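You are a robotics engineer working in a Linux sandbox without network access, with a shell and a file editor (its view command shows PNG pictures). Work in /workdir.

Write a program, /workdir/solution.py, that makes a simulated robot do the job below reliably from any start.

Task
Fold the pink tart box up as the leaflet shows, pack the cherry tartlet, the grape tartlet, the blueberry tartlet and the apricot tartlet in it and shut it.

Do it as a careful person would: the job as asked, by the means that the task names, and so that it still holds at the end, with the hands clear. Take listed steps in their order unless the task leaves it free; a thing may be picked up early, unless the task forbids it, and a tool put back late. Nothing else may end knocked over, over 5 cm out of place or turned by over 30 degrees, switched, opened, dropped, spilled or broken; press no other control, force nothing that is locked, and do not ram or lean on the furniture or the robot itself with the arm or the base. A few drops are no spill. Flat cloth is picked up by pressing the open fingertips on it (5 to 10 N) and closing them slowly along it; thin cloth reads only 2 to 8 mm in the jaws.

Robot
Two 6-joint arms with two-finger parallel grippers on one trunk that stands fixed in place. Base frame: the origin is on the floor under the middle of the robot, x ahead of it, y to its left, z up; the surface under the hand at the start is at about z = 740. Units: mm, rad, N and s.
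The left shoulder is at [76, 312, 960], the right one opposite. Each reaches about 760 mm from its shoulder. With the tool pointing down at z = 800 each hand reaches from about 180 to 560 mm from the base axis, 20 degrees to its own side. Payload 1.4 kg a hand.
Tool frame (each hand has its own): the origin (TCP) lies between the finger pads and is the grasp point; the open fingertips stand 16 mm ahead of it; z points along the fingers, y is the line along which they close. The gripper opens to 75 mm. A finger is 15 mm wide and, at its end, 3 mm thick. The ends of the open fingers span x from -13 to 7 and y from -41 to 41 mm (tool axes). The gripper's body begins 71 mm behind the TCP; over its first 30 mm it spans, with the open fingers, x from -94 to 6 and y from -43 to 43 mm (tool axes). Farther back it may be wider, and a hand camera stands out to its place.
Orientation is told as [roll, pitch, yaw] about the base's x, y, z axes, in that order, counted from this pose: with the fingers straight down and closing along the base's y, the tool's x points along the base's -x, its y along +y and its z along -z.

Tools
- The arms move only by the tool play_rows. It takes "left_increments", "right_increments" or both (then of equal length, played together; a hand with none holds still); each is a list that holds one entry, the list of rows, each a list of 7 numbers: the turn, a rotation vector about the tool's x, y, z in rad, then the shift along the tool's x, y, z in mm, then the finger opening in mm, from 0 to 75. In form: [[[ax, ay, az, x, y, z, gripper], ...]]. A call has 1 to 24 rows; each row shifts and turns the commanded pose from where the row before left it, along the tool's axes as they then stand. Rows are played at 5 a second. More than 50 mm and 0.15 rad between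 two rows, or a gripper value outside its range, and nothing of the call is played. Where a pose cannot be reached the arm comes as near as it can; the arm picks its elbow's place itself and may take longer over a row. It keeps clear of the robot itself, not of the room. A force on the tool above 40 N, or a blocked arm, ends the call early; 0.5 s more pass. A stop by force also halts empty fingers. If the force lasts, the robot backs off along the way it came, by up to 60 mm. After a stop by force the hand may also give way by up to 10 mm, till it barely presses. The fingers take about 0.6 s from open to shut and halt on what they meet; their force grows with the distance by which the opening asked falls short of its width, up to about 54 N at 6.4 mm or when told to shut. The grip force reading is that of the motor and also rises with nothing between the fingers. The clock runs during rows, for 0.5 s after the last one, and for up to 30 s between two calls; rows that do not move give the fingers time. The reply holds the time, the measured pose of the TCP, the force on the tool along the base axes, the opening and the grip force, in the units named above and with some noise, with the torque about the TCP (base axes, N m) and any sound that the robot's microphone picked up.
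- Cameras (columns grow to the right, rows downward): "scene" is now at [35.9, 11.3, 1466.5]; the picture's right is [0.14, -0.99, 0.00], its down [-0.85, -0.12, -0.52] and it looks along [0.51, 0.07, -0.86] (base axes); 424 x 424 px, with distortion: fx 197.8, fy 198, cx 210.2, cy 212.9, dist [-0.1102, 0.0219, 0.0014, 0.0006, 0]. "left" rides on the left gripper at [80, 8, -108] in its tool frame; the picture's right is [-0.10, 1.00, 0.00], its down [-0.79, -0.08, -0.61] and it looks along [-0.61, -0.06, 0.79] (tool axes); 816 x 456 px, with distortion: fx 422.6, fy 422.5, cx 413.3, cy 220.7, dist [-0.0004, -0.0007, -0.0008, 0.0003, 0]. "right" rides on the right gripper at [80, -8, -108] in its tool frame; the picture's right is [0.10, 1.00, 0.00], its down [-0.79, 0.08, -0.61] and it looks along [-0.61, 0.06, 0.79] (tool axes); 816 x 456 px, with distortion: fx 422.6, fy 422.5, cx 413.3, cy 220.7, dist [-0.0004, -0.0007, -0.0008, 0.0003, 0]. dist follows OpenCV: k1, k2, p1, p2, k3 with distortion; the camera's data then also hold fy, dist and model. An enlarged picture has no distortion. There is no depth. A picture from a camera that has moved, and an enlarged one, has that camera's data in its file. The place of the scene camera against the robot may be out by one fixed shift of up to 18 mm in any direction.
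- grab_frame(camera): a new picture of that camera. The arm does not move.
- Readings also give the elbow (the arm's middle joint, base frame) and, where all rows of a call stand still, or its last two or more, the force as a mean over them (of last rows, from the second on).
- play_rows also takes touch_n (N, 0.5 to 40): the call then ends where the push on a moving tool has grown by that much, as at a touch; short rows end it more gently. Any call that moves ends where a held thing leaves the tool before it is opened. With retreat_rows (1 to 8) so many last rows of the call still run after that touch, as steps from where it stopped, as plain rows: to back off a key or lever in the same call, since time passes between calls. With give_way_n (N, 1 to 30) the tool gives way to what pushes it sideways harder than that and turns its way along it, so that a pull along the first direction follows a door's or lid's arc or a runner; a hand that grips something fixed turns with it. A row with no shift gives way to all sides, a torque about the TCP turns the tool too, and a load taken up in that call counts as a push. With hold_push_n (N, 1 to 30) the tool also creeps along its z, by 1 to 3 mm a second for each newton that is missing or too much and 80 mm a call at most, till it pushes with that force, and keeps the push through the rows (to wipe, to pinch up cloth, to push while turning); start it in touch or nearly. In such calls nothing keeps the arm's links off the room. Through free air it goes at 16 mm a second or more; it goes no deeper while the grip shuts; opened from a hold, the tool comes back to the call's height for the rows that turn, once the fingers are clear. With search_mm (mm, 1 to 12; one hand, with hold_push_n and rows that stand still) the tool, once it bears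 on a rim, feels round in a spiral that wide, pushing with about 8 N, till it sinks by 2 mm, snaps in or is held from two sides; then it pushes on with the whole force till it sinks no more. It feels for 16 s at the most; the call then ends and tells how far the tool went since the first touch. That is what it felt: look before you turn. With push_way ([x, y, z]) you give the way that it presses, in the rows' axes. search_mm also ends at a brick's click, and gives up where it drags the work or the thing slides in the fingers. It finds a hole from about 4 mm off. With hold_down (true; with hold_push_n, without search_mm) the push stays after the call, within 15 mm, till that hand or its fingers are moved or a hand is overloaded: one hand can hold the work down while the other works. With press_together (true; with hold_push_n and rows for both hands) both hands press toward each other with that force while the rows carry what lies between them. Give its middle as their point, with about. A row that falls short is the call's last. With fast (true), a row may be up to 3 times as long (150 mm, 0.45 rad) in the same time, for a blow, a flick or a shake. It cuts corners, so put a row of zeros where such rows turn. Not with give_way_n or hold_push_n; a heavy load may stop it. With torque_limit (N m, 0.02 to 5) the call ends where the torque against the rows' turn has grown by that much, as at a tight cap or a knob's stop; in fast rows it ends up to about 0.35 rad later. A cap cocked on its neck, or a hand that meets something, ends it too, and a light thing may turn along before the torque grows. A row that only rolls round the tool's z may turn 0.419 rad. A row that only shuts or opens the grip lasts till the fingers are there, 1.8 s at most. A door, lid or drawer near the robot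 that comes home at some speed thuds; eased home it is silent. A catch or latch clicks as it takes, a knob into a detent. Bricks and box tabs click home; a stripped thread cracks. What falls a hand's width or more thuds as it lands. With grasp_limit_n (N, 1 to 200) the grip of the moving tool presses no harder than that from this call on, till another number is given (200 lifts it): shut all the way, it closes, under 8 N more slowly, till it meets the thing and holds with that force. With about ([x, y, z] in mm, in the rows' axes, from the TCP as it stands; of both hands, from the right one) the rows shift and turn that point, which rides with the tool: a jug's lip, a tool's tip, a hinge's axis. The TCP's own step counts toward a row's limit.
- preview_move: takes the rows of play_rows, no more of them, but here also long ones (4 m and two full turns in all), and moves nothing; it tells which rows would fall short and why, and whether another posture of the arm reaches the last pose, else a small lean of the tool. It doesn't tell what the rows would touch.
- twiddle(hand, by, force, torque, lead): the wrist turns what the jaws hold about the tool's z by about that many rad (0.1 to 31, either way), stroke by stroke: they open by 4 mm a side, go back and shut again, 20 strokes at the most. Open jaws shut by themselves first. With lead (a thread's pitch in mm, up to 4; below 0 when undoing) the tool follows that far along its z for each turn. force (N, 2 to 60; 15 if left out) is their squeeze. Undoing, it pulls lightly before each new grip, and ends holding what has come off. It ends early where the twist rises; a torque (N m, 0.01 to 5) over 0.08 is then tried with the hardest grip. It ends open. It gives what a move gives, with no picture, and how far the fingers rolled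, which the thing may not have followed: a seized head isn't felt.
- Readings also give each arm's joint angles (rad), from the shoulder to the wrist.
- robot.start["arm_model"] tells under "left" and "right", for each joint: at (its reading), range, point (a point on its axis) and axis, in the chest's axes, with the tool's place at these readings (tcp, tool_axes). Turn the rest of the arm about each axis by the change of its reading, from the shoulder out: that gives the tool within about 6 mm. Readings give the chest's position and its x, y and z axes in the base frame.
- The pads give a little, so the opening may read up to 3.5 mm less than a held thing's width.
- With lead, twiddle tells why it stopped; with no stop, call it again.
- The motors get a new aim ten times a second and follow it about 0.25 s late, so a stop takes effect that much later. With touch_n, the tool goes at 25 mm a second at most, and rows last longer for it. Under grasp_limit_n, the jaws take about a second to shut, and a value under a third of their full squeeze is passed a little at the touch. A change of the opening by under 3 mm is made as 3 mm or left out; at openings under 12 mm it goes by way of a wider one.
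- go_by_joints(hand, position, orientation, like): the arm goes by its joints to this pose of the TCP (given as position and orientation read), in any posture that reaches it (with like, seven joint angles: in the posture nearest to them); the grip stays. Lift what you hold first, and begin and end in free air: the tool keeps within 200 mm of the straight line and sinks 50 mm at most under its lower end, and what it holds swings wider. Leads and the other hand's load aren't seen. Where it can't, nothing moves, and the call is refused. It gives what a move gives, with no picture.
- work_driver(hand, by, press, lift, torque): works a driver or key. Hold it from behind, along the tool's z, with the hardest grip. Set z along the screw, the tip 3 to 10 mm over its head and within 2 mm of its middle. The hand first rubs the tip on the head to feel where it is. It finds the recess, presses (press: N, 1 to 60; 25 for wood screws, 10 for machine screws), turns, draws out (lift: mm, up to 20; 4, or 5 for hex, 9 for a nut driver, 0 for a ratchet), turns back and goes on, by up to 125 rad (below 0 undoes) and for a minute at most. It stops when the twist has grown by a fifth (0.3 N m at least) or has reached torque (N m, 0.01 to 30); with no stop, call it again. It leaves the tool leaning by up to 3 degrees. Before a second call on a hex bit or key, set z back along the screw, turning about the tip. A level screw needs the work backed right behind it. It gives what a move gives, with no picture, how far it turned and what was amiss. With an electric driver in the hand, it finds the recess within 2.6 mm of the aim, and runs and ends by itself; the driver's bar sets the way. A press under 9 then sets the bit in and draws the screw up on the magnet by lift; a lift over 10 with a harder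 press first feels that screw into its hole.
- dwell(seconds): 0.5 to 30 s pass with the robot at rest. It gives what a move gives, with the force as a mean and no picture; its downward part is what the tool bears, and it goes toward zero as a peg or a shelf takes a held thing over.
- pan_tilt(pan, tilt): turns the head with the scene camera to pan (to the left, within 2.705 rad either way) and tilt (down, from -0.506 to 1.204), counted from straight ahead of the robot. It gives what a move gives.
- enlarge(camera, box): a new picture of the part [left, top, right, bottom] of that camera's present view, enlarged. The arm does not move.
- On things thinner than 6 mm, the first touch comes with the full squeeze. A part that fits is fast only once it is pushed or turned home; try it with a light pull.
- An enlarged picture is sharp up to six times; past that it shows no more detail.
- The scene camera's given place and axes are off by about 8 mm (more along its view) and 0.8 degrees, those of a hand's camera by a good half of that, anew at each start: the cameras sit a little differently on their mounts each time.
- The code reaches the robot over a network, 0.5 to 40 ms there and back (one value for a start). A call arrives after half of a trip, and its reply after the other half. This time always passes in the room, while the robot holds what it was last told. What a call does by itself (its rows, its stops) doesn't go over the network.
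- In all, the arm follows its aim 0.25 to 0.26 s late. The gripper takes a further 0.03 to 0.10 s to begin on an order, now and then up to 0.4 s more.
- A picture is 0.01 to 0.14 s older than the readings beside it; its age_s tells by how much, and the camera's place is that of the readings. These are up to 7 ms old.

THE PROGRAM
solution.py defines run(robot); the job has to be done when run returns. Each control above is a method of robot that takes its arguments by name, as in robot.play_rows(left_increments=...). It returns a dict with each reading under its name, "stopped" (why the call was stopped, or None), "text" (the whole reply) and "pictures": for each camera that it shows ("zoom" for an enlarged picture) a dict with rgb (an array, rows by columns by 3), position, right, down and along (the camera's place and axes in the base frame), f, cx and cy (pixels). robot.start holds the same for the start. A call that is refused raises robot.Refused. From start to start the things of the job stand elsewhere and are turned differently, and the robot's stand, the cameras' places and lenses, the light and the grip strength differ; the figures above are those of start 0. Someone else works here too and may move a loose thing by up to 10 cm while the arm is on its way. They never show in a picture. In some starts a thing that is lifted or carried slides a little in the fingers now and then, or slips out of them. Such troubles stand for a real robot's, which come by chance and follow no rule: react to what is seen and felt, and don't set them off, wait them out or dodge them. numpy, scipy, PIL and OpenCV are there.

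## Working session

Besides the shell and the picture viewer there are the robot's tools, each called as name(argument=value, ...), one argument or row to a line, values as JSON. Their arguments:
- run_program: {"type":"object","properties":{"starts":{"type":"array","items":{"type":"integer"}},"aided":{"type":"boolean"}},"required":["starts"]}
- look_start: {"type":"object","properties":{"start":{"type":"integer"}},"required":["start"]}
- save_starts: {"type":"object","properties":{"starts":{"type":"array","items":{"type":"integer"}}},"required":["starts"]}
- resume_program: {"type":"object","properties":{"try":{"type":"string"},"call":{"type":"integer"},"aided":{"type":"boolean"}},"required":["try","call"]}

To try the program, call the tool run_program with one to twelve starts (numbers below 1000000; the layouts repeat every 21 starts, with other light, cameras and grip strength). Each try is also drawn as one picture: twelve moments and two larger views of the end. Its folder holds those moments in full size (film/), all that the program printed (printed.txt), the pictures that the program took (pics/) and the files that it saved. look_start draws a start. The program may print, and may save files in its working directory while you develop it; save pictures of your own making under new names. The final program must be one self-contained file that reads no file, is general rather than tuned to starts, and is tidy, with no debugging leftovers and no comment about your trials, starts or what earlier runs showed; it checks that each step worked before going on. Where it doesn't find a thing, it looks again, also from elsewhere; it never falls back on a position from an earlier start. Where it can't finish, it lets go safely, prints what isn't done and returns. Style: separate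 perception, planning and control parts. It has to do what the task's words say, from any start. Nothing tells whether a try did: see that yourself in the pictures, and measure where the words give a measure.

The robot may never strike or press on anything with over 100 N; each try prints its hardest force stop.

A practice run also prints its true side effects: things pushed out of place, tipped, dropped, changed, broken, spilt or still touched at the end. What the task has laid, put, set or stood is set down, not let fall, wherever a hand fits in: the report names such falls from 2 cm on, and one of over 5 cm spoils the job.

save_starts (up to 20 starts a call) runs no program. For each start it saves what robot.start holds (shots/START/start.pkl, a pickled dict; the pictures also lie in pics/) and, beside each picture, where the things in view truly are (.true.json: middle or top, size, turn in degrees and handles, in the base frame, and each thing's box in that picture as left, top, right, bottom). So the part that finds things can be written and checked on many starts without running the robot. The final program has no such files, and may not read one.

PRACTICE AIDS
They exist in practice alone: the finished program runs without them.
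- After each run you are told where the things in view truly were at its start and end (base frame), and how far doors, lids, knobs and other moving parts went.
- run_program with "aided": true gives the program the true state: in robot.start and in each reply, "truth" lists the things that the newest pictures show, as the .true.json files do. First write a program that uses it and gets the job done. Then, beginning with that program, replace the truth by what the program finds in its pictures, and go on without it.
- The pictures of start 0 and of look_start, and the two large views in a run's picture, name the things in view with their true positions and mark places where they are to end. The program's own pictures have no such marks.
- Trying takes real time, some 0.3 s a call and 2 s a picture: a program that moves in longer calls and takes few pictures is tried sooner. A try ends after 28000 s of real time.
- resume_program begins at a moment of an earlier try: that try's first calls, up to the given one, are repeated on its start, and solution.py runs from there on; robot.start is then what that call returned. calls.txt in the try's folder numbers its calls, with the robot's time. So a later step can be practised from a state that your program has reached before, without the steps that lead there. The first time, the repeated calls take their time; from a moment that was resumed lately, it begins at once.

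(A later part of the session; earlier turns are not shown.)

View /workdir/runs/089_start158/film.png

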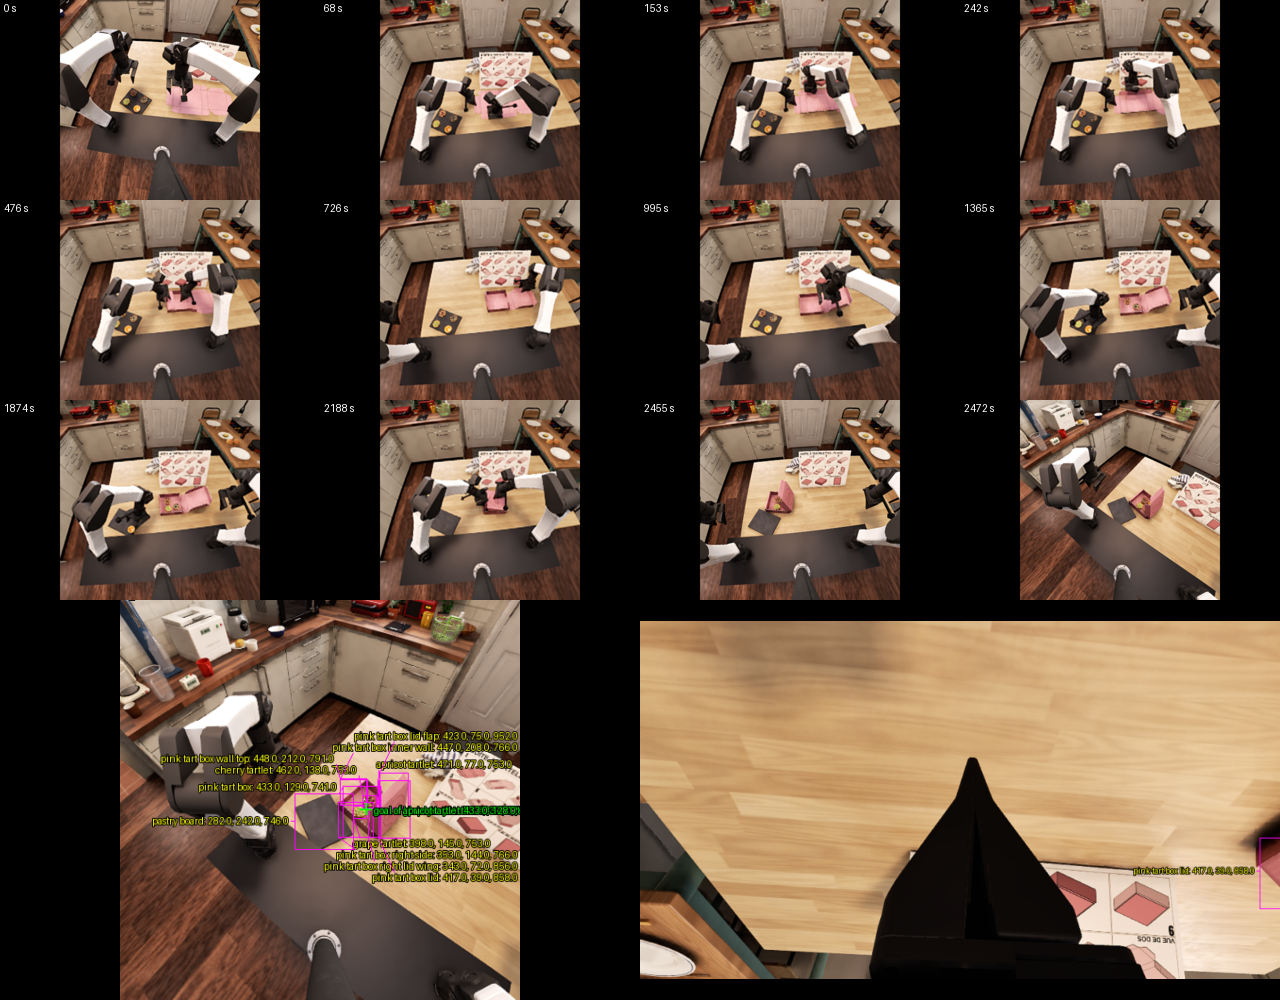

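```bash
cd /workdir; sed -n 540,853p src/e_job.py
```

```text
            with contextlib.suppress(Failed):
                motion.follow("right", [step], 12)
        motion.call("dwell", seconds=3)
        motion.retrace("right", steps[8:])
        motion.squeeze("right", 16)
        tool = motion.aim("right")
        motion.move("right", Step(tool @ pose(position=-60 * EZ)))
        self.let_go("left")
        self.tracker.expect("back", 0.57, 0.1)

    # ---- packing ----

    def in_box_axes(self, rim):
        return apply(np.linalg.inv(self.tracker.box()), rim)

    def is_in_box(self, rim):
        return np.abs(self.in_box_axes(rim)[:2]).max() < HALF_WIDTH - 18

    def see_tartlets(self, source, middle, span, with_box=False):
        """Note the tartlets that a camera shows within a span of a place; the packed ones in the box's axes."""
        found = self.eyes.see_tartlets(source, middle, span, with_box)
        for kind, rim in found.items():
            self.loose.pop(kind, None)
            self.packed.pop(kind, None)
            if np.linalg.norm(self.in_box_axes(rim)[:2] - PLACES[kind]) < 21:
                self.packed[kind] = self.in_box_axes(rim)
            else:
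                self.loose[kind] = rim
        return found

    def search_for(self, kind, hand_first):
        def from_head():
            self.park("left")
            areas = (vec(430, 240, TABLE), 300), (box[:3, 3], 220)
            return any(kind in self.see_tartlets("head", middle, span) for middle, span in areas)

        def from_hand():
            for view in (viewing(apply(box, (0, 0, 70)), 0.5, -0.9), *SURVEYS):
                self.motion.travel("left", view, WIDEST, 110)
                if kind in self.see_tartlets("left", vec(420, 100), 400):
                    return True
            return False

        box = self.tracker.box()
        if not (from_hand() or from_head() if hand_first else from_head() or from_hand()):
            raise Failed("it was not found")

    def ways_to(self, rim, lean, opening, kind):
        """For each heading at which the left hand can lean so over a tartlet: the room that it has there."""
        chain, poses = self.arms["left"].chain, self.tracker.panels()
        rims = {**self.loose, **{other: apply(poses["base"], place) for other, place in self.packed.items()}}
        others = [place for other, place in rims.items() if other != kind]
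        straight, ways = np.arctan2(*(rim - chain.points[0])[1::-1]), {}
        for heading in straight + np.arange(-1.5, 1.51, 0.15):
            tools = at_tartlet(rim, lean, heading), at_tartlet(rim, lean, heading, CARRIED), viewing(rim, lean, heading)
            postures = (self.motion.posture("left", tool) for tool in tools)
            reached = (q is not None and chain.margin(q) > 0.12 and q[2] > 0.45 for q in postures)
            if all(map(clears_trunk, tools)) and all(reached):
                ways[heading] = min(room_around(tools[0], opening, poses, others), 10) - abs(heading - straight)
        return ways

    def choose_grasp(self, kind, goal):
        """The hand's lean and its headings for taking a tartlet and for setting it down; None if there is no way."""
        choices = []
        for lean in np.arange(-0.4, 0.66, 0.08):
            setting = self.ways_to(goal, lean, RELEASED, kind)
            taking = setting and self.ways_to(self.loose[kind], lean, 70, kind)
            if taking:
                room = min(max(taking.values()), max(setting.values()))
                choices.append((room - 4 * abs(lean), lean, max(taking, key=taking.get), max(setting, key=setting.get)))
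        return max(choices)[1:] if choices else None

    def choose_move(self, kind):
        """Where a tartlet goes next, and with which grasp: into the box, or first to where another one stood."""
        def in_box():
            return apply(self.tracker.box(), (*PLACES[kind], CARD + TART_HEIGHT))

        free = [spot for spot in self.vacated
                if not self.is_in_box(spot) and all(np.linalg.norm(spot - rim) > 65 for rim in self.loose.values())]
        for goal in (in_box, *(spot.copy for spot in sorted(free, key=lambda spot: abs(spot[0] - 400)))):
            grasp = self.choose_grasp(kind, goal())
            if grasp:
                return goal, *grasp
        return None

    def holds_tartlet(self):
        return self.eyes.carrying and 36 < self.arms["left"].opening < 52

    def lower_to(self, tool, opening=None, speed=50, within=1.5, tries=2):
        self.motion.move("left", Step(tool, opening, speed=speed))
        self.motion.settle("left", tool, within, tries)
        if self.motion.tool("left")[2, 3] > tool[2, 3] + 8:
            raise Failed("something is in the way")

    def take_tartlet(self, kind, lean, heading):
        """Returns whether the tartlet was where it had been seen, and is now held."""
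        motion, arm, expected = self.motion, self.arms["left"], self.loose.pop(kind)
        motion.travel("left", viewing(expected, lean, heading), WIDEST)
        for above, span, within in ((24, 140, 28), (0, 60, 8)):
            seen = kind in self.see_tartlets("left", expected, span) and kind in self.loose
            if (not seen or np.linalg.norm(self.loose[kind][:2] - expected[:2]) > within
                    or not clears_trunk(at_tartlet(self.loose[kind] + 6 * EX, lean, heading))):
                return False
            expected = self.loose[kind]
            self.lower_to(at_tartlet(expected, lean, heading, above), 72)
        motion.squeeze("left", RELEASED)
        for _ in range(3):
            motion.squeeze("left", 0, GENTLE, 7)
            if arm.opening < 49.7:
                break
        self.vacated.append(self.loose.pop(kind))
        self.eyes.carrying = True
        if not self.holds_tartlet():
            raise Failed("the fingers did not close on it")
        return True

    def carry_tartlet(self, hover):
        """Take the held tartlet low over the table, and high over the box's walls, to a pose."""
        motion, lifted = self.motion, self.motion.aim("left")
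        near_box = np.linalg.norm((lifted - self.tracker.box())[:2, 3]) < 170
        lifted[2, 3] = max(lifted[2, 3], TABLE + TART_HEIGHT + (CARD + CARRIED if near_box else BOARD + 34))
        way = np.linalg.norm((hover - lifted)[:2, 3]) + 1
        motion.move("left", Step(lifted, speed=50))
        motion.regain("left")
        rising = pose(position=-EZ * 10) @ blend(lifted, hover, max(1 - 170 / way, 0))
        risen = pose(position=EZ * 4) @ blend(hover, pose(lifted[:3, :3], (*lifted[:2, 3], hover[2, 3])),
                                              min(130 / way, 1))
        motion.move("left", Step(rising, speed=110), Step(risen), Step(hover, speed=80))
        if not self.holds_tartlet():
            raise Failed("it slipped out of the fingers")

    def set_down_tartlet(self, goal, lean, heading):
        """Bring the held tartlet to where goal tells its rim is to be, and let go of it there."""
        motion = self.motion

        def over_goal(above):
            return at_tartlet(goal(), lean, heading, above)

        self.carry_tartlet(over_goal(CARRIED))
        if self.is_in_box(goal()) and self.eyes.look("left") < 0.55:
            self.find_box(AT_WHOLE)
            motion.move("left", Step(over_goal(CARRIED), speed=60))
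        self.lower_to(over_goal(24), tries=3)
        self.lower_to(over_goal(0), speed=30, within=1.8)
        motion.squeeze("left", RELEASED, GENTLE, 4)
        self.eyes.carrying = False
        motion.move("left", Step(over_goal(25), speed=40), Step(over_goal(55), speed=70),
                    Step(viewing(goal() + 10 * EZ, lean, heading), WIDEST), grasp_limit_n=200)
        self.see_tartlets("left", goal(), 110, with_box=True)

    def move_tartlet(self, kind, goal, lean, taking, setting):
        """Take a tartlet and set it down; if that is cut short twice, put it back, or at least down."""
        if not self.take_tartlet(kind, lean, taking):
            return self.motion.squeeze("left", 72)
        for place, heading in ((goal, setting), (goal, setting), (self.vacated[-1].copy, taking)):
            try:
                return self.set_down_tartlet(place, lean, heading)
            except Failed as trouble:
                if not self.holds_tartlet():
                    raise
                print(f"Carrying the {kind} tartlet: {trouble}.")
        self.motion.sink("left", TABLE + BOARD + TART_HEIGHT - 13)
        raise Failed("it could not be set down in its place")

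    def pack(self, kind):
        for attempt in range(7):
            if kind not in self.loose and kind not in self.packed:
                self.search_for(kind, hand_first=attempt % 3 == 2)
            if kind in self.packed:
                return
            move = self.choose_move(kind)
            if self.is_in_box(self.loose[kind]) and (attempt > 3 or not move):
                self.packed[kind] = self.in_box_axes(self.loose.pop(kind))
                return
            if not move:
                raise Failed("it is out of reach")
            try:
                self.move_tartlet(kind, *move)
            except Failed as trouble:
                print(f"Moving the {kind} tartlet: {trouble}.")
                self.loose.pop(kind, None)
                self.eyes.carrying = False
                self.recover("left")

    def pack_all(self):
        if not self.packed:
            self.move_box(PACKING_PLACE, 14)
            self.park("right")
        for kind in TARTLETS:
            try:
                self.pack(kind)
            except Failed as trouble:
                print(f"Packing the {kind} tartlet: {trouble}.")
                self.loose.pop(kind, None)

    # ---- shutting ----

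    def clamp_box(self):
        """Take the near side wall between the left hand's jaws and press the box onto the table by it."""
        motion = self.motion

        def tool():
            return astride(self.tracker.box(), "near side", np.pi / 2, 40, 33, 0.9, 1)

        motion.travel("left", self.shifted(tool(), vec(0, 25, 45)), 26)
        self.look("left")
        motion.move("left", Step(tool(), speed=60))
        motion.settle("left", tool(), 2)
        motion.squeeze("left", 0, 25, 6)
        motion.move("left", Step(tool(), push=-7 * EZ, rows=3))

    def unclamp_box(self):
        motion, tool = self.motion, self.motion.tool("left")
        motion.move("left", Step(tool, rows=3))
        motion.squeeze("left", 20)
        motion.move("left", Step(self.shifted(tool, vec(0, 25, 28))), Step(self.shifted(tool, vec(0, 110, 40))),
                    Step(self.placed((0, 170, 110), leaning(0.95))))

    def lower_lid(self):
        motion = self.motion
        self.clamp_box()
        steps = plan_lower(self.tracker.box(), self.tracker.angles())
        motion.travel("right", self.shifted(steps[0].tool, vec(0, -35, 0)), 0, 190)
        reached = motion.follow("right", steps[:14], 10)
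        self.unclamp_box()
        if len(reached + motion.follow("right", steps[len(reached):], 10)) < len(steps):
            raise Failed("the lid does not come down")
        self.tracker.expect("back", 1.53, 0.04)
        self.tracker.expect("lid", 1.22, 0.04)
        self.tracker.disturb(6, 0.04, (0, 3, 0))
        self.eyes.look("left")

    def lid_rise(self, lever):
        """How steeply the lid slopes up under the right hand's fingers."""
        level = on_lid(self.tracker.box(), self.tracker.angles(), 0, lever).tool
        return np.arcsin(np.clip((apply(self.motion.tool("right"), TIP) - apply(level, TIP))[2] / lever, -1, 1))

    def guide_flap(self, lowering, lever):
        """Take the lid down while the left fingers guide its flap.

        Returns whether it came down without thrusting them aside.
        """
        motion = self.motion
        for pair in lowering:
            motion.play({hand: motion.track_of(hand, [step]) for hand, step in zip(HANDS, pair)}, trimmed=["left"])
            if (apply(motion.tool("left"), TIP) - apply(motion.aim("left"), TIP)) @ self.tracker.box()[:3, 1] > 5.5:
                return False
            if self.lid_rise(lever) < 0.225:
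                break
        return self.lid_rise(lever) < 0.235

    def look_at_flap(self, lever, scans=()):
        self.tracker.expect("lid", np.pi / 2 - self.lid_rise(lever), 0.04)
        self.eyes.look("left", scans)

    def tuck_flap(self):
        motion, rise, lever, scans = self.motion, 0.43, 100, ()

        def plan():
            return plan_tuck(self.tracker.box(), self.tracker.angles(), rise, lever, deeper)

        for deeper in (0, 3, -2, 6):
            motion.follow("right", [on_lid(self.tracker.box(), self.tracker.angles(), rise, lever)], 6, 2.5)
            motion.move("left", Step(self.shifted(plan()[0][0][0].tool, vec(0, 30, 0)), 60))
            self.look_at_flap(lever, scans)
            motion.follow_both(plan()[0], 8, 3.5)
            self.tracker.disturb(3, 0.02)
            self.tracker.expect("flap", 1.8, 0.15)
            self.look_at_flap(lever)
            down, scans = self.guide_flap(plan()[1], lever), LID_SCAN
            slope, force = (self.lid_rise(lever), 3) if down else (rise, 1)
            motion.move("right", on_lid(self.tracker.box(), self.tracker.angles(), slope, lever, force))
            motion.move("left", Step(self.shifted(motion.aim("left"), vec(0, 60, 10)), rows=4))
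            self.tracker.disturb(4, 0.03)
            self.look_at_flap(lever, scans)
            if self.angle("back", "lid") > (2.85 if down else 2.97):
                return
        raise Failed("the lid's flap does not go in")

    def press_lid(self):
        motion = self.motion
        steps = [on_lid(self.tracker.box(), self.tracker.angles(), rise, 100, 4) for rise in (0.12, 0.05, -0.02, -0.06)]
        motion.follow("right", steps, 8, 2.5)
        motion.call("dwell", seconds=5)
        motion.move("right", Step(self.shifted(steps[-1].tool, 3 * EZ), rows=3),
                    Step(self.shifted(steps[-1].tool, vec(0, -90, 110))))
        motion.call("dwell", seconds=5)
        self.tracker.expect("lid", np.pi / 2, 0.04)
        self.tracker.expect("flap", np.pi / 2, 0.04)

    def shut(self):
        if self.angle("back", "lid") < 2.9:
            self.tracker.expect("flap", min(self.angle("flap"), 1.1), 0.08)
            if self.angle("back", "lid") < 1.2:
                self.move_box(PACKING_PLACE, 28)
                self.park("right")
            self.lower_lid()
            self.tuck_flap()
        else:
            self.motion.travel("right", on_lid(self.tracker.box(), self.tracker.angles(), 0.4, 100).tool, 0, 130)
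        self.press_lid()


def run(robot):
    job = Job(robot)
    tasks = job.tasks()
    for number, task in enumerate(tasks):
        try:
            job.carry_out(*task)
        except Failed as trouble:
            print(f"Could not {task[0]}: {trouble}.")
            print("Not done: " + "; ".join(words for words, *_ in tasks[number:]) + ".")
            return
    print("The box is folded, packed and shut.")
```

```bash
cd /workdir; cat src/d_control.py; ls runs/089_start158 runs/089_start158/pics | head -30; head -c 1500 runs/089_start158/calls.txt
```

```text
# ======================================================================================
# Control
# ======================================================================================

STIFFNESS = vec(80, 80, 80, 10, 10, 10)
BACKLASH = vec(0.0033, 0.0012, 0.0005, 0.0015, 0.0024, 0.0022)
SLUGGISH = vec(0, 0, 0, 0.5, 0.5, 0.5)
MOST_LAG, MOST_LAG_TURN = 88.0, 0.28
ROW_TIME = 0.2
FELL_SHORT = "as far as the arm can"
RESERVE = vec(0.08, 0.08, 0.4, 0.08, 0.08, 0.08)


class Arm:
    """What is known of one arm: its readings, its commanded posture and its joints' friction."""

    def __init__(self, start, hand):
        self.hand, self.chain = hand, Chain(start, hand)
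        self.ahead = vec(0.005, 0.019, 0.008, 0.012, 0.0145, 0.012)
        self.astern = -vec(0.005, 0.025, 0.018, 0.014, 0.0145, 0.012)
        self.command = self.chain.zero.copy()
        self.lead, self.push, self.trim = np.zeros((3, 6))
        self.read(start)
        self.goal, self.grip, self.unsure = self.q.copy(), min(WIDEST, self.opening), False

    def read(self, reply):
        rotation = Rotation.from_euler("xyz", reply[f"{self.hand}_orientation"]).as_matrix() @ POINTING_DOWN
        rough = vec(*reply[f"{self.hand}_joint angles"])[Chain.USED]
        self.motors = self.chain.solve(pose(rotation, reply[f"{self.hand}_position"]), rough)[0]
        self.strain = self.command - self.motors
        self.q = self.motors - BACKLASH * self.leaning(self.strain)
        self.opening, self.grip_force = reply[f"{self.hand}_opening"], reply[f"{self.hand}_grip_force"]
        self.force = vec(*reply[f"{self.hand}_contact_force"])

    def leaning(self, strain):
        return np.clip((2 * strain - self.ahead - self.astern) / (0.7 * (self.ahead - self.astern)), -1, 1)

    def strain_for(self, q, push, trim=0.0):
        """By how much the joints must be strained to push, kept below what the robot takes for a blocked arm."""
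        return (self.chain.torques(q, push[:3], TIP, push[3:]) / STIFFNESS + trim) / max(self.effort(q, push, trim), 1)

    def effort(self, q, push, trim=0.0):
        """How far the tool would lag behind its command in a push, as a share of the most that it may."""
        strain = self.chain.torques(q, push[:3], TIP, push[3:]) / STIFFNESS + trim
        lag = np.linalg.inv(self.chain.forward(q)) @ self.chain.forward(q + strain)
        return max(np.linalg.norm(lag[:3, 3]) / MOST_LAG, np.linalg.norm(turn_of(lag[:3, :3])) / MOST_LAG_TURN)

    def command_for(self, goal, push, following):
        """The posture to command so that the arm, trailing by its friction, comes to the goal and pushes."""
        self.lead = np.clip(self.lead + 6 * (goal - self.goal), self.astern, self.ahead)
        self.goal, self.push = goal, push
        goal = goal + SLUGGISH * (following - goal)
        return goal + self.lead + BACKLASH * self.leaning(self.lead) + self.strain_for(goal, push, self.trim)

    def halt(self, command):
        """Take note that a call was cut short at this commanded posture."""
        self.command, self.goal = command.copy(), self.q.copy()
        self.lead, self.push, self.trim = np.zeros((3, 6))

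    def correct(self, before):
        """After a short move from a posture: take as load what the joints' strain has beyond friction and the push.

        Returns the force of that load.
        """
        spare = self.strain - self.strain_for(self.goal, self.push)
        moved = self.q - before
        lead = np.clip(spare - self.trim, self.astern, self.ahead)
        lead += 0.7 * (np.where(moved > 0, self.ahead, self.astern) - lead) * (np.abs(moved) > 0.002)
        self.trim = spare - lead
        self.lead, self.goal = np.clip(lead + 4 * (self.goal - self.q), self.astern, self.ahead), self.q.copy()
        levers = np.array([self.chain.torques(self.q, axis) for axis in np.eye(3)]).T
        return np.linalg.lstsq(levers / np.sqrt(STIFFNESS)[:, None], self.trim * np.sqrt(STIFFNESS), rcond=None)[0]

    def learn_friction(self, moved):
        """After a move in free air, in which each joint last went by moved."""
        for bound, going in ((self.ahead, moved > 0.008), (self.astern, moved < -0.008)):
            going &= np.abs(self.strain - bound) < 0.015
            bound[going] += 0.2 * (self.strain - bound)[going]
        self.ahead, self.astern = np.maximum(self.ahead, 0.002), np.minimum(self.astern, -0.002)

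    def rows_to(self, command, opening, pieces):
        """Rows for play_rows that take the commanded pose to that of the given posture."""
        before, after, rows = self.chain.forward(self.command), self.chain.forward(command), []
        rotation = turn_of(before[:3, :3].T @ after[:3, :3]) / pieces
        shift = (after[:3, 3] - before[:3, 3]) / pieces
        for k in range(pieces):
            along_tool = shift @ before[:3, :3] @ turn(k * rotation)
            rows.append([*rotation.tolist(), *along_tool.tolist(), float(np.clip(opening, 0, WIDEST))])
        self.command, self.grip = command, opening
        return rows

    def pieces_to(self, command):
        step = np.linalg.inv(self.chain.forward(self.command)) @ self.chain.forward(command)
        return int(max(np.linalg.norm(step[:3, 3]) / 48, np.linalg.norm(turn_of(step[:3, :3])) / 0.145)) + 1


class Motion:
    """Moves both arms through true poses."""

    def __init__(self, robot):
        self.robot, self.clicks = robot, 0
        self.arms = {hand: Arm(robot.start, hand) for hand in HANDS}
        self.tracker = Tracker({hand: arm.chain for hand, arm in self.arms.items()})

    def call(self, control, **arguments):
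        try:
            reply = getattr(self.robot, control)(**arguments)
        except self.robot.Refused as refusal:
            raise Failed(f"the robot refused a move ({refusal})") from None
        for hand, arm in self.arms.items():
            arm.read(reply)
            if reply.get("stopped"):
                arm.command = arm.motors.copy()
                arm.read(reply)
            arm.unsure |= any(key.startswith(hand) and FELL_SHORT in key for key in reply)
        self.clicks += str(reply.get("heard")).count("click")
        return reply

    def tool(self, hand):
        """Where the tool truly is."""
        return self.tracker.links(hand, self.arms[hand].q)[0]

    def aim(self, hand):
        """Where the tool was last sent."""
        return self.tracker.links(hand, self.arms[hand].goal)[0]

    def posture(self, hand, tool, near=None):
        """Joint angles for a true pose, or None where the arm cannot get there."""
        chain = self.arms[hand].chain
        q, miss = self.tracker.solve(hand, tool, chain.guess(tool) if near is None else near)
        if near is None:
            q, miss = self.tracker.solve(hand, tool, (q + np.pi) % (2 * np.pi) - np.pi)
        return q if miss < 1 and chain.margin(q) > 0.04 else None

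    def jump(self, hand, q):
        """Go to a posture by the robot's own planner, which also makes the commanded pose known."""
        arm = self.arms[hand]
        goal = arm.chain.forward(q)
        reply = self.call("go_by_joints", hand=hand, position=goal[:3, 3].tolist(), like=np.insert(q, 2, 0).tolist(),
                          orientation=Rotation.from_matrix(goal[:3, :3] @ POINTING_DOWN).as_euler("xyz").tolist())
        arm.command, arm.unsure = q.copy(), False
        arm.read(reply)
        arm.goal, arm.lead, arm.push, arm.trim = arm.q.copy(), arm.strain.copy(), np.zeros(6), np.zeros(6)

    def regain(self, hand):
        """In free air: make the commanded pose known again, if the robot has changed it."""
        if self.arms[hand].unsure:
            self.jump(hand, self.arms[hand].goal)

    def end_of(self, hand, track):
        arm = self.arms[hand]
        return track[-1] if track else (arm.goal, arm.push, arm.grip)

    def track_of(self, hand, steps, after=()):
        """Posture, push and opening for each row of straight moves through the steps."""
        track = list(after)
        q, push, opening = self.end_of(hand, track)
        tool = self.tracker.links(hand, q)[0]
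        for step in steps:
            lead = pose(position=step.point)
            way = max(np.linalg.norm(apply(step.tool, step.point) - apply(tool, step.point)),
                      180 * np.linalg.norm(turn_of(tool[:3, :3].T @ step.tool[:3, :3])))
            count = max(step.rows, int(np.ceil(way / (step.speed * ROW_TIME) - 0.2)))
            opening = opening if step.opening is None else step.opening
            for share in np.arange(1, count + 1) / count:
                q = self.posture(hand, blend(tool @ lead, step.tool @ lead, share) @ np.linalg.inv(lead), q)
                if q is None:
                    raise Failed(f"the {hand} arm cannot reach {np.round(step.tool[:3, 3])}")
                track.append((q, push + share * (step.push - push), opening))
            tool, push = step.tool, step.push
        return track

    def swing_of(self, hand, q, opening=None, after=()):
        """The track of a move by the joints, easing off at its end."""
        chain, (first, _, grip) = self.arms[hand].chain, self.end_of(hand, after)
        way = np.linalg.norm(chain.forward(q)[:3, 3] - chain.forward(first)[:3, 3])
        count = int(max(way / 32, np.abs(q - first).max() / 0.11)) + 2
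        shares = 1 - (1 - np.arange(1, count + 1) / count) ** 1.3
        opening = grip if opening is None else opening
        return [*after, *((first + share * (q - first), np.zeros(6), opening) for share in shares)]

    def rise_of(self, hand, q, heights):
        """Postures with the fingertips that far above their place at q; the hand turns where a joint runs out."""
        chain, tool, postures = self.arms[hand].chain, self.tracker.links(hand, q)[0], []
        for tip in apply(tool, TIP) + np.outer(heights, EZ):
            for _ in range(6):
                q = self.tracker.solve(hand, pose(tool[:3, :3], tip - tool[:3, :3] @ TIP), q)[0]
                q = np.clip(q, chain.low + RESERVE, chain.high - 0.08)
                tool = self.tracker.links(hand, q)[0]
            postures.append(q)
        return postures

    def get_clear(self, hand, opening):
        """From wherever a move has ended: ease off, open, and rise."""
        arm, heights = self.arms[hand], (2, 4, 6, 12, 25, 40, 60, 80)
        postures = self.rise_of(hand, arm.q, heights)
        track = [(q, arm.push * max(0.0, 1 - height / 6), opening) for q, height in zip(postures, heights)]
        with contextlib.suppress(Failed):
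            self.play({hand: track}, grasp_limit_n=200)
        with contextlib.suppress(Failed):
            self.jump(hand, postures[-1])

    def sink(self, hand, height):
        """Slowly take the fingertips straight down to a height."""
        arm, way = self.arms[hand], max(apply(self.tool(hand), TIP)[2] - height, 1)
        postures = self.rise_of(hand, arm.q, -np.linspace(0, way, int(way / 6) + 2))
        self.play({hand: [(q, np.zeros(6), arm.grip) for q in postures]})

    def travel(self, hand, tool, opening=None, clear=75.0):
        """Go to a pose through free air, crossing with the fingertips at least that high over the table."""
        def rise(q):
            place = self.tracker.links(hand, q)[0]
            lacking = TABLE + clear - min(apply(place, TIP + s * EY * WIDEST / 2)[2] for s in (1, -1))
            return self.rise_of(hand, q, np.linspace(0, lacking, int(lacking / 18) + 2)[1:]) if lacking > 4 else []

        arm, goal = self.arms[hand], self.posture(hand, tool)
        if goal is None:
            raise Failed(f"the {hand} arm cannot reach {np.round(tool[:3, 3])}")
        self.regain(hand)
        descent = [goal, *rise(goal)][::-1]
        track = self.swing_of(hand, descent[0], opening, [(q, np.zeros(6), arm.grip) for q in rise(arm.goal)])
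        self.play({hand: track + [(q, *track[-1][1:]) for q in descent[1:]]}, free=True)

    def play(self, tracks, free=False, trimmed=(), again=3, **options):
        """Play the hands' tracks together.

        free tells that they touch nothing; trimmed hands go on making up for their load.
        The robot stops when card slides out from between the jaws: then the rest is played, that many times.
        """
        length = max(len(track) for track in tracks.values())
        rows = {hand: [] for hand in tracks}
        moved = {hand: np.zeros(6) for hand in tracks}
        commands, places = [], []
        for k in range(length):
            due = {}
            for hand, track in tracks.items():
                arm = self.arms[hand]
                q, push, opening = track[min(k, len(track) - 1)]
                if k < len(track):
                    moved[hand] = q - arm.goal
                if hand not in trimmed:
                    arm.trim = arm.trim * (1 - 1 / max(min(length, 3) - k, 1))
                command = arm.command_for(q, push, track[min(k + 1, len(track) - 1)][0])
                due[hand] = np.clip(command, arm.chain.low + 0.02, arm.chain.high - 0.02), opening
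            pieces = max(self.arms[hand].pieces_to(due[hand][0]) for hand in due)
            for hand in due:
                rows[hand] += self.arms[hand].rows_to(*due[hand], pieces)
            commands += [{hand: due[hand][0] for hand in due}] * pieces
            places += [k] * pieces
        for first in range(0, len(commands), 24):
            increments = {f"{hand}_increments": [rows[hand][first:first + 24]] for hand in rows}
            reply = self.call("play_rows", **increments, **options)
            why = reply["stopped"] or next((reply[key] for key in reply if FELL_SHORT in key), None)
            if why:
                number = re.search(r"row (\d+)", why)
                row = min(first + (int(number.group(1)) if number else 24), len(commands)) - 1
                for hand in rows:
                    self.arms[hand].halt(self.arms[hand].motors if reply["stopped"] else commands[row][hand])
                for hand in set(HANDS) - set(rows) if reply["stopped"] else ():
                    self.press_again(hand)
                if "left the tool" not in why or not again:
                    raise Failed(f"a move was cut short ({why})")
                rest = {hand: track[min(places[row], len(track) - 1):] for hand, track in tracks.items()}
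                return self.play(rest, again=again - 1, **options)
        if free:
            for hand in tracks:
                self.arms[hand].learn_friction(moved[hand])

    def press_again(self, hand):
        """A stop takes the push from an idle arm too: give it back."""
        arm = self.arms[hand]
        track = [(arm.goal, share * arm.push, arm.grip) for share in (0.5, 1, 1)]
        arm.halt(arm.motors)
        if track[-1][1].any():
            self.play({hand: track})

    def move(self, hand, *steps, **options):
        self.play({hand: self.track_of(hand, steps)}, **options)

    def squeeze(self, hand, opening, force=200, rows=3):
        """Work the jaws alone."""
        self.arms[hand].grip = opening
        increments = {f"{hand}_increments": [[[0.0] * 6 + [opening]] * rows]}
        if self.call("play_rows", **increments, grasp_limit_n=force)["stopped"]:
            for either in HANDS:
                self.press_again(either)

    def follow(self, hand, steps, most, within=np.inf, **options):
        """Go through the steps one by one, making up after each for what resists.

        Returns the steps that were reached, to within that distance, with no more than that much extra force.
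        """
        arm = self.arms[hand]
        for count, step in enumerate(steps):
            for _ in range(5):
                before = arm.q
                self.move(hand, step, trimmed=[hand], **options)
                if np.linalg.norm(arm.correct(before)) > most:
                    return steps[:count]
                if np.linalg.norm(apply(self.tool(hand), step.point) - apply(step.tool, step.point)) < within:
                    break
        return steps

    def follow_both(self, pairs, most, within):
        """Like follow, through pairs of steps for the left and the right hand.  Returns whether all were reached."""
        for pair in pairs:
            for _ in range(4):
                before = {hand: self.arms[hand].q for hand in HANDS}
                self.play({hand: self.track_of(hand, [step]) for hand, step in zip(HANDS, pair)}, trimmed=HANDS)
                if max(np.linalg.norm(self.arms[hand].correct(before[hand])) for hand in HANDS) > most:
                    return False
                if all(np.linalg.norm(apply(self.tool(hand), TIP) - apply(step.tool, TIP)) < within
                       for hand, step in zip(HANDS, pair)):
                    break
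        return True

    def retrace(self, hand, steps, **options):
        """Go back through steps, pushing no more."""
        self.move(hand, *(Step(step.tool, step.opening, speed=120) for step in steps[::-1]), **options)

    def settle(self, hand, tool, within=1.2, tries=4):
        """In free air: bring the fingertips to within that distance of where the pose has them."""
        arm = self.arms[hand]
        for attempt in range(tries + 1):
            miss = np.linalg.norm(apply(tool, TIP) - apply(self.tool(hand), TIP))
            goal = self.posture(hand, tool, arm.q)
            if miss < within or attempt == tries or goal is None:
                return miss
            error = goal - arm.q
            lever = np.abs(arm.chain.torques(arm.q, unit(apply(tool, TIP) - apply(self.tool(hand), TIP)))) * 1000
            going = np.abs(error) * np.maximum(lever, 100) > 0.4
            slack = np.where(error > 0, np.maximum(arm.ahead, arm.strain), np.minimum(arm.astern, arm.strain))
            arm.lead = np.where(going, slack, arm.strain)
            command = np.where(going, goal + slack + BACKLASH * np.sign(error), arm.command)
            arm.goal = goal
            self.call("play_rows", **{f"{hand}_increments": [arm.rows_to(command, arm.grip, arm.pieces_to(command))]})
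runs/089_start158:
calls.txt
film
film.png
pics
printed.txt
solution.py

runs/089_start158/pics:
000_left.json
000_left.png
000_right.json
000_right.png
000_scene.json
000_scene.png
004_scene.json
004_scene.png
005_zoom.json
005_zoom.png
006_zoom.json
006_zoom.png
008_right.json
008_right.png
010_right.json
010_right.png
013_right.json
013_right.png
017_right.json
017_right.png
025_scene.json
1 1.3 s go_by_joints
2 2.9 s go_by_joints
3 4.1 s pan_tilt
4 4.1 s grab_frame
5 4.4 s enlarge
6 4.5 s enlarge
7 6.8 s play_rows
8 6.8 s grab_frame
9 8.6 s play_rows
10 8.7 s grab_frame
11 12.6 s play_rows
12 12.6 s grab_frame
13 18.1 s play_rows
14 19.4 s play_rows
15 19.5 s grab_frame
16 23.3 s play_rows
17 26.1 s play_rows
18 28.0 s play_rows
19 30.8 s play_rows
20 31.8 s pan_tilt
21 31.9 s grab_frame
22 32.1 s enlarge
23 32.2 s enlarge
24 36.3 s play_rows
25 36.3 s grab_frame
26 37.8 s play_rows
27 37.9 s grab_frame
28 41.5 s play_rows
29 41.6 s grab_frame
30 46.8 s play_rows
31 46.9 s grab_frame
32 52.1 s play_rows
33 52.2 s enlarge
34 57.4 s play_rows
35 59.2 s play_rows
36 63.2 s play_rows
37 63.2 s grab_frame
38 66.3 s play_rows
39 68.4 s play_rows
40 70.2 s play_rows
41 72.1 s play_rows
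42 74.9 s play_rows
43 76.3 s play_rows
44 76.3 s grab_frame
45 79.5 s play_rows
46 81.7 s play_rows
47 83.5 s play_rows
48 86.3 s play_rows
49 87.5 s play_rows
50 87.5 s grab_frame
51 90.7 s play_rows
52 92.4 s play_rows
53 94.9 s play_rows
54 96.9 s dwell
55 99.7 s play_rows
56 100.9 s play_rows
57 100.9 s grab_frame
58 104.1 s play_rows
59 105.9 s play_rows
60 108.2 s play_rows
61 110.3 s dwell
62 113.0 s play_rows
63 114.2 s play_rows
64 114.3 s grab_frame
65 117.4 s play_rows
66 121.0 s play_rows
67 125.6 s dwell
68 126.7 s play_rows
69 129.5 s play_rows
70 130.7 s play_rows
71 130.7 s grab_frame
72 133.5 s play_rows
73 133.5 s grab_frame
74 136.4 s play_rows
75 138.5 s play_rows
```

```bash
cd /workdir; ls runs/089_start158/pics/*.png | sed 's#.*/##; s/.png//' | tr '\n' ' ' | cut -c1-6000; echo; cat runs/089_start158/pics/$(ls runs/089_start158/pics | grep left.json | tail -30 | head -1) | head -c 1500; cat dev/sheet.py
```

```text
000_left 000_right 000_scene 004_scene 005_zoom 006_zoom 008_right 010_right 013_right 017_right 025_scene 026_zoom 027_zoom 029_left 032_left 034_left 037_left 040_zoom 046_right 055_right 063_right 072_right 081_right 090_right 092_right 1002_zoom 1005_left 1009_left 1018_left 101_right 1020_left 1022_left 1024_left 1026_left 1028_left 1030_zoom 1032_left 1036_left 1044_left 1052_left 1054_left 1058_left 1068_zoom 1070_left 1074_left 1083_left 1085_left 1087_left 1089_left 1091_left 1093_left 1095_zoom 1097_left 109_right 1101_left 1112_zoom 1114_left 1119_left 1130_zoom 1132_left 1136_left 1145_left 1147_left 1149_left 1151_left 1153_left 1155_left 1157_zoom 1159_left 1163_left 1172_zoom 1175_left 1179_left 1188_zoom 1189_zoom 118_right 1191_left 1195_left 1211_left 1213_left 1216_left 1224_left 1233_left 1236_zoom 1238_left 1268_left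 126_right 1275_left 1288_left 1293_left 1297_left 1313_left 1317_left 1324_left 1342_left 1347_left 134_right 1351_left 1367_left 1371_left 1378_zoom 1380_left 1410_left 1415_left 1429_left 142_right 1433_left 1440_left 1462_left 1466_left 1471_left 1490_left 1497_left 150_right 1511_zoom 1513_left 1543_left 1548_left 1561_left 1566_left 1582_zoom 1584_scene 1585_zoom 1586_zoom 1588_left 159_right 1621_left 1628_left 1644_left 1649_left 1666_zoom 1668_scene 1669_zoom 166_right 1671_scene 1672_zoom 1674_scene 1675_zoom 1676_zoom 187_right 218_zoom 224_left 249_left 270_zoom 277_left 307_zoom 311_left 350_zoom 352_right 362_zoom 367_right 384_right 404_zoom 406_right 413_right 420_right 428_right 430_right 437_right 445_right 452_right 460_right 462_right 469_right 475_right 482_right 489_right 496_right 504_right 511_right 518_right 526_right 533_right 550_right 552_right 559_right 567_right 574_right 576_zoom 581_right 611_zoom 624_right 626_zoom 628_left 632_left 640_left 648_left 650_left 654_left 664_zoom 666_left 670_left 679_left 681_left 683_left 687_left 697_zoom 699_left 703_left 712_zoom 714_left 718_left 727_left 729_left 731_left 735_left 744_zoom 746_left 750_left 759_left 763_left 776_zoom 778_left 782_left 785_left 788_zoom 790_left 794_left 802_left 809_left 811_left 815_left 819_left 823_left 832_left 834_left 836_left 838_left 840_left 842_left 844_zoom 846_left 850_left 859_zoom 862_left 866_left 875_zoom 877_left 881_left 890_left 892_left 894_left 896_left 898_left 900_left 902_zoom 904_left 909_left 918_zoom 920_left 924_left 933_zoom 935_left 939_left 948_zoom 950_left 954_left 966_left 968_left 970_left 974_left 985_zoom 987_left 991_left 

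{"position": [253.1, 205.8, 1102.1], "right": [0.2859, 0.9581, -0.0192], "down": [0.7997, -0.2276, 0.5556], "along": [0.5279, -0.1742, -0.8313], "f": 422.6, "cx": 413.3, "cy": 220.7, "fy": 422.5, "dist": [-0.0004, -0.0007, -0.0008, 0.0003, 0], "model": "radial", "age_s": 0.105}import sys,glob,cv2,numpy as np
# sheet.py cols scale files...
cols,sc=int(sys.argv[1]),float(sys.argv[2]); ims=[]
for f in sys.argv[3:]:
    im=cv2.imread(f); w,h=int(816*sc),int(456*sc); k=min(w/im.shape[1],h/im.shape[0]); im=cv2.resize(im,None,fx=k,fy=k,interpolation=cv2.INTER_AREA)
    o=np.zeros((h,w,3),np.uint8); o[:im.shape[0],:im.shape[1]]=im[:h,:w]
    cv2.putText(o,f.split('/')[-1][:-4],(3,12),0,0.42,(0,255,255),1); ims.append(o)
while len(ims)%cols: ims.append(ims[0]*0)
cv2.imwrite('/workdir/tmp/a.png',np.vstack([np.hstack(ims[i:i+cols]) for i in range(0,len(ims),cols)]))
```

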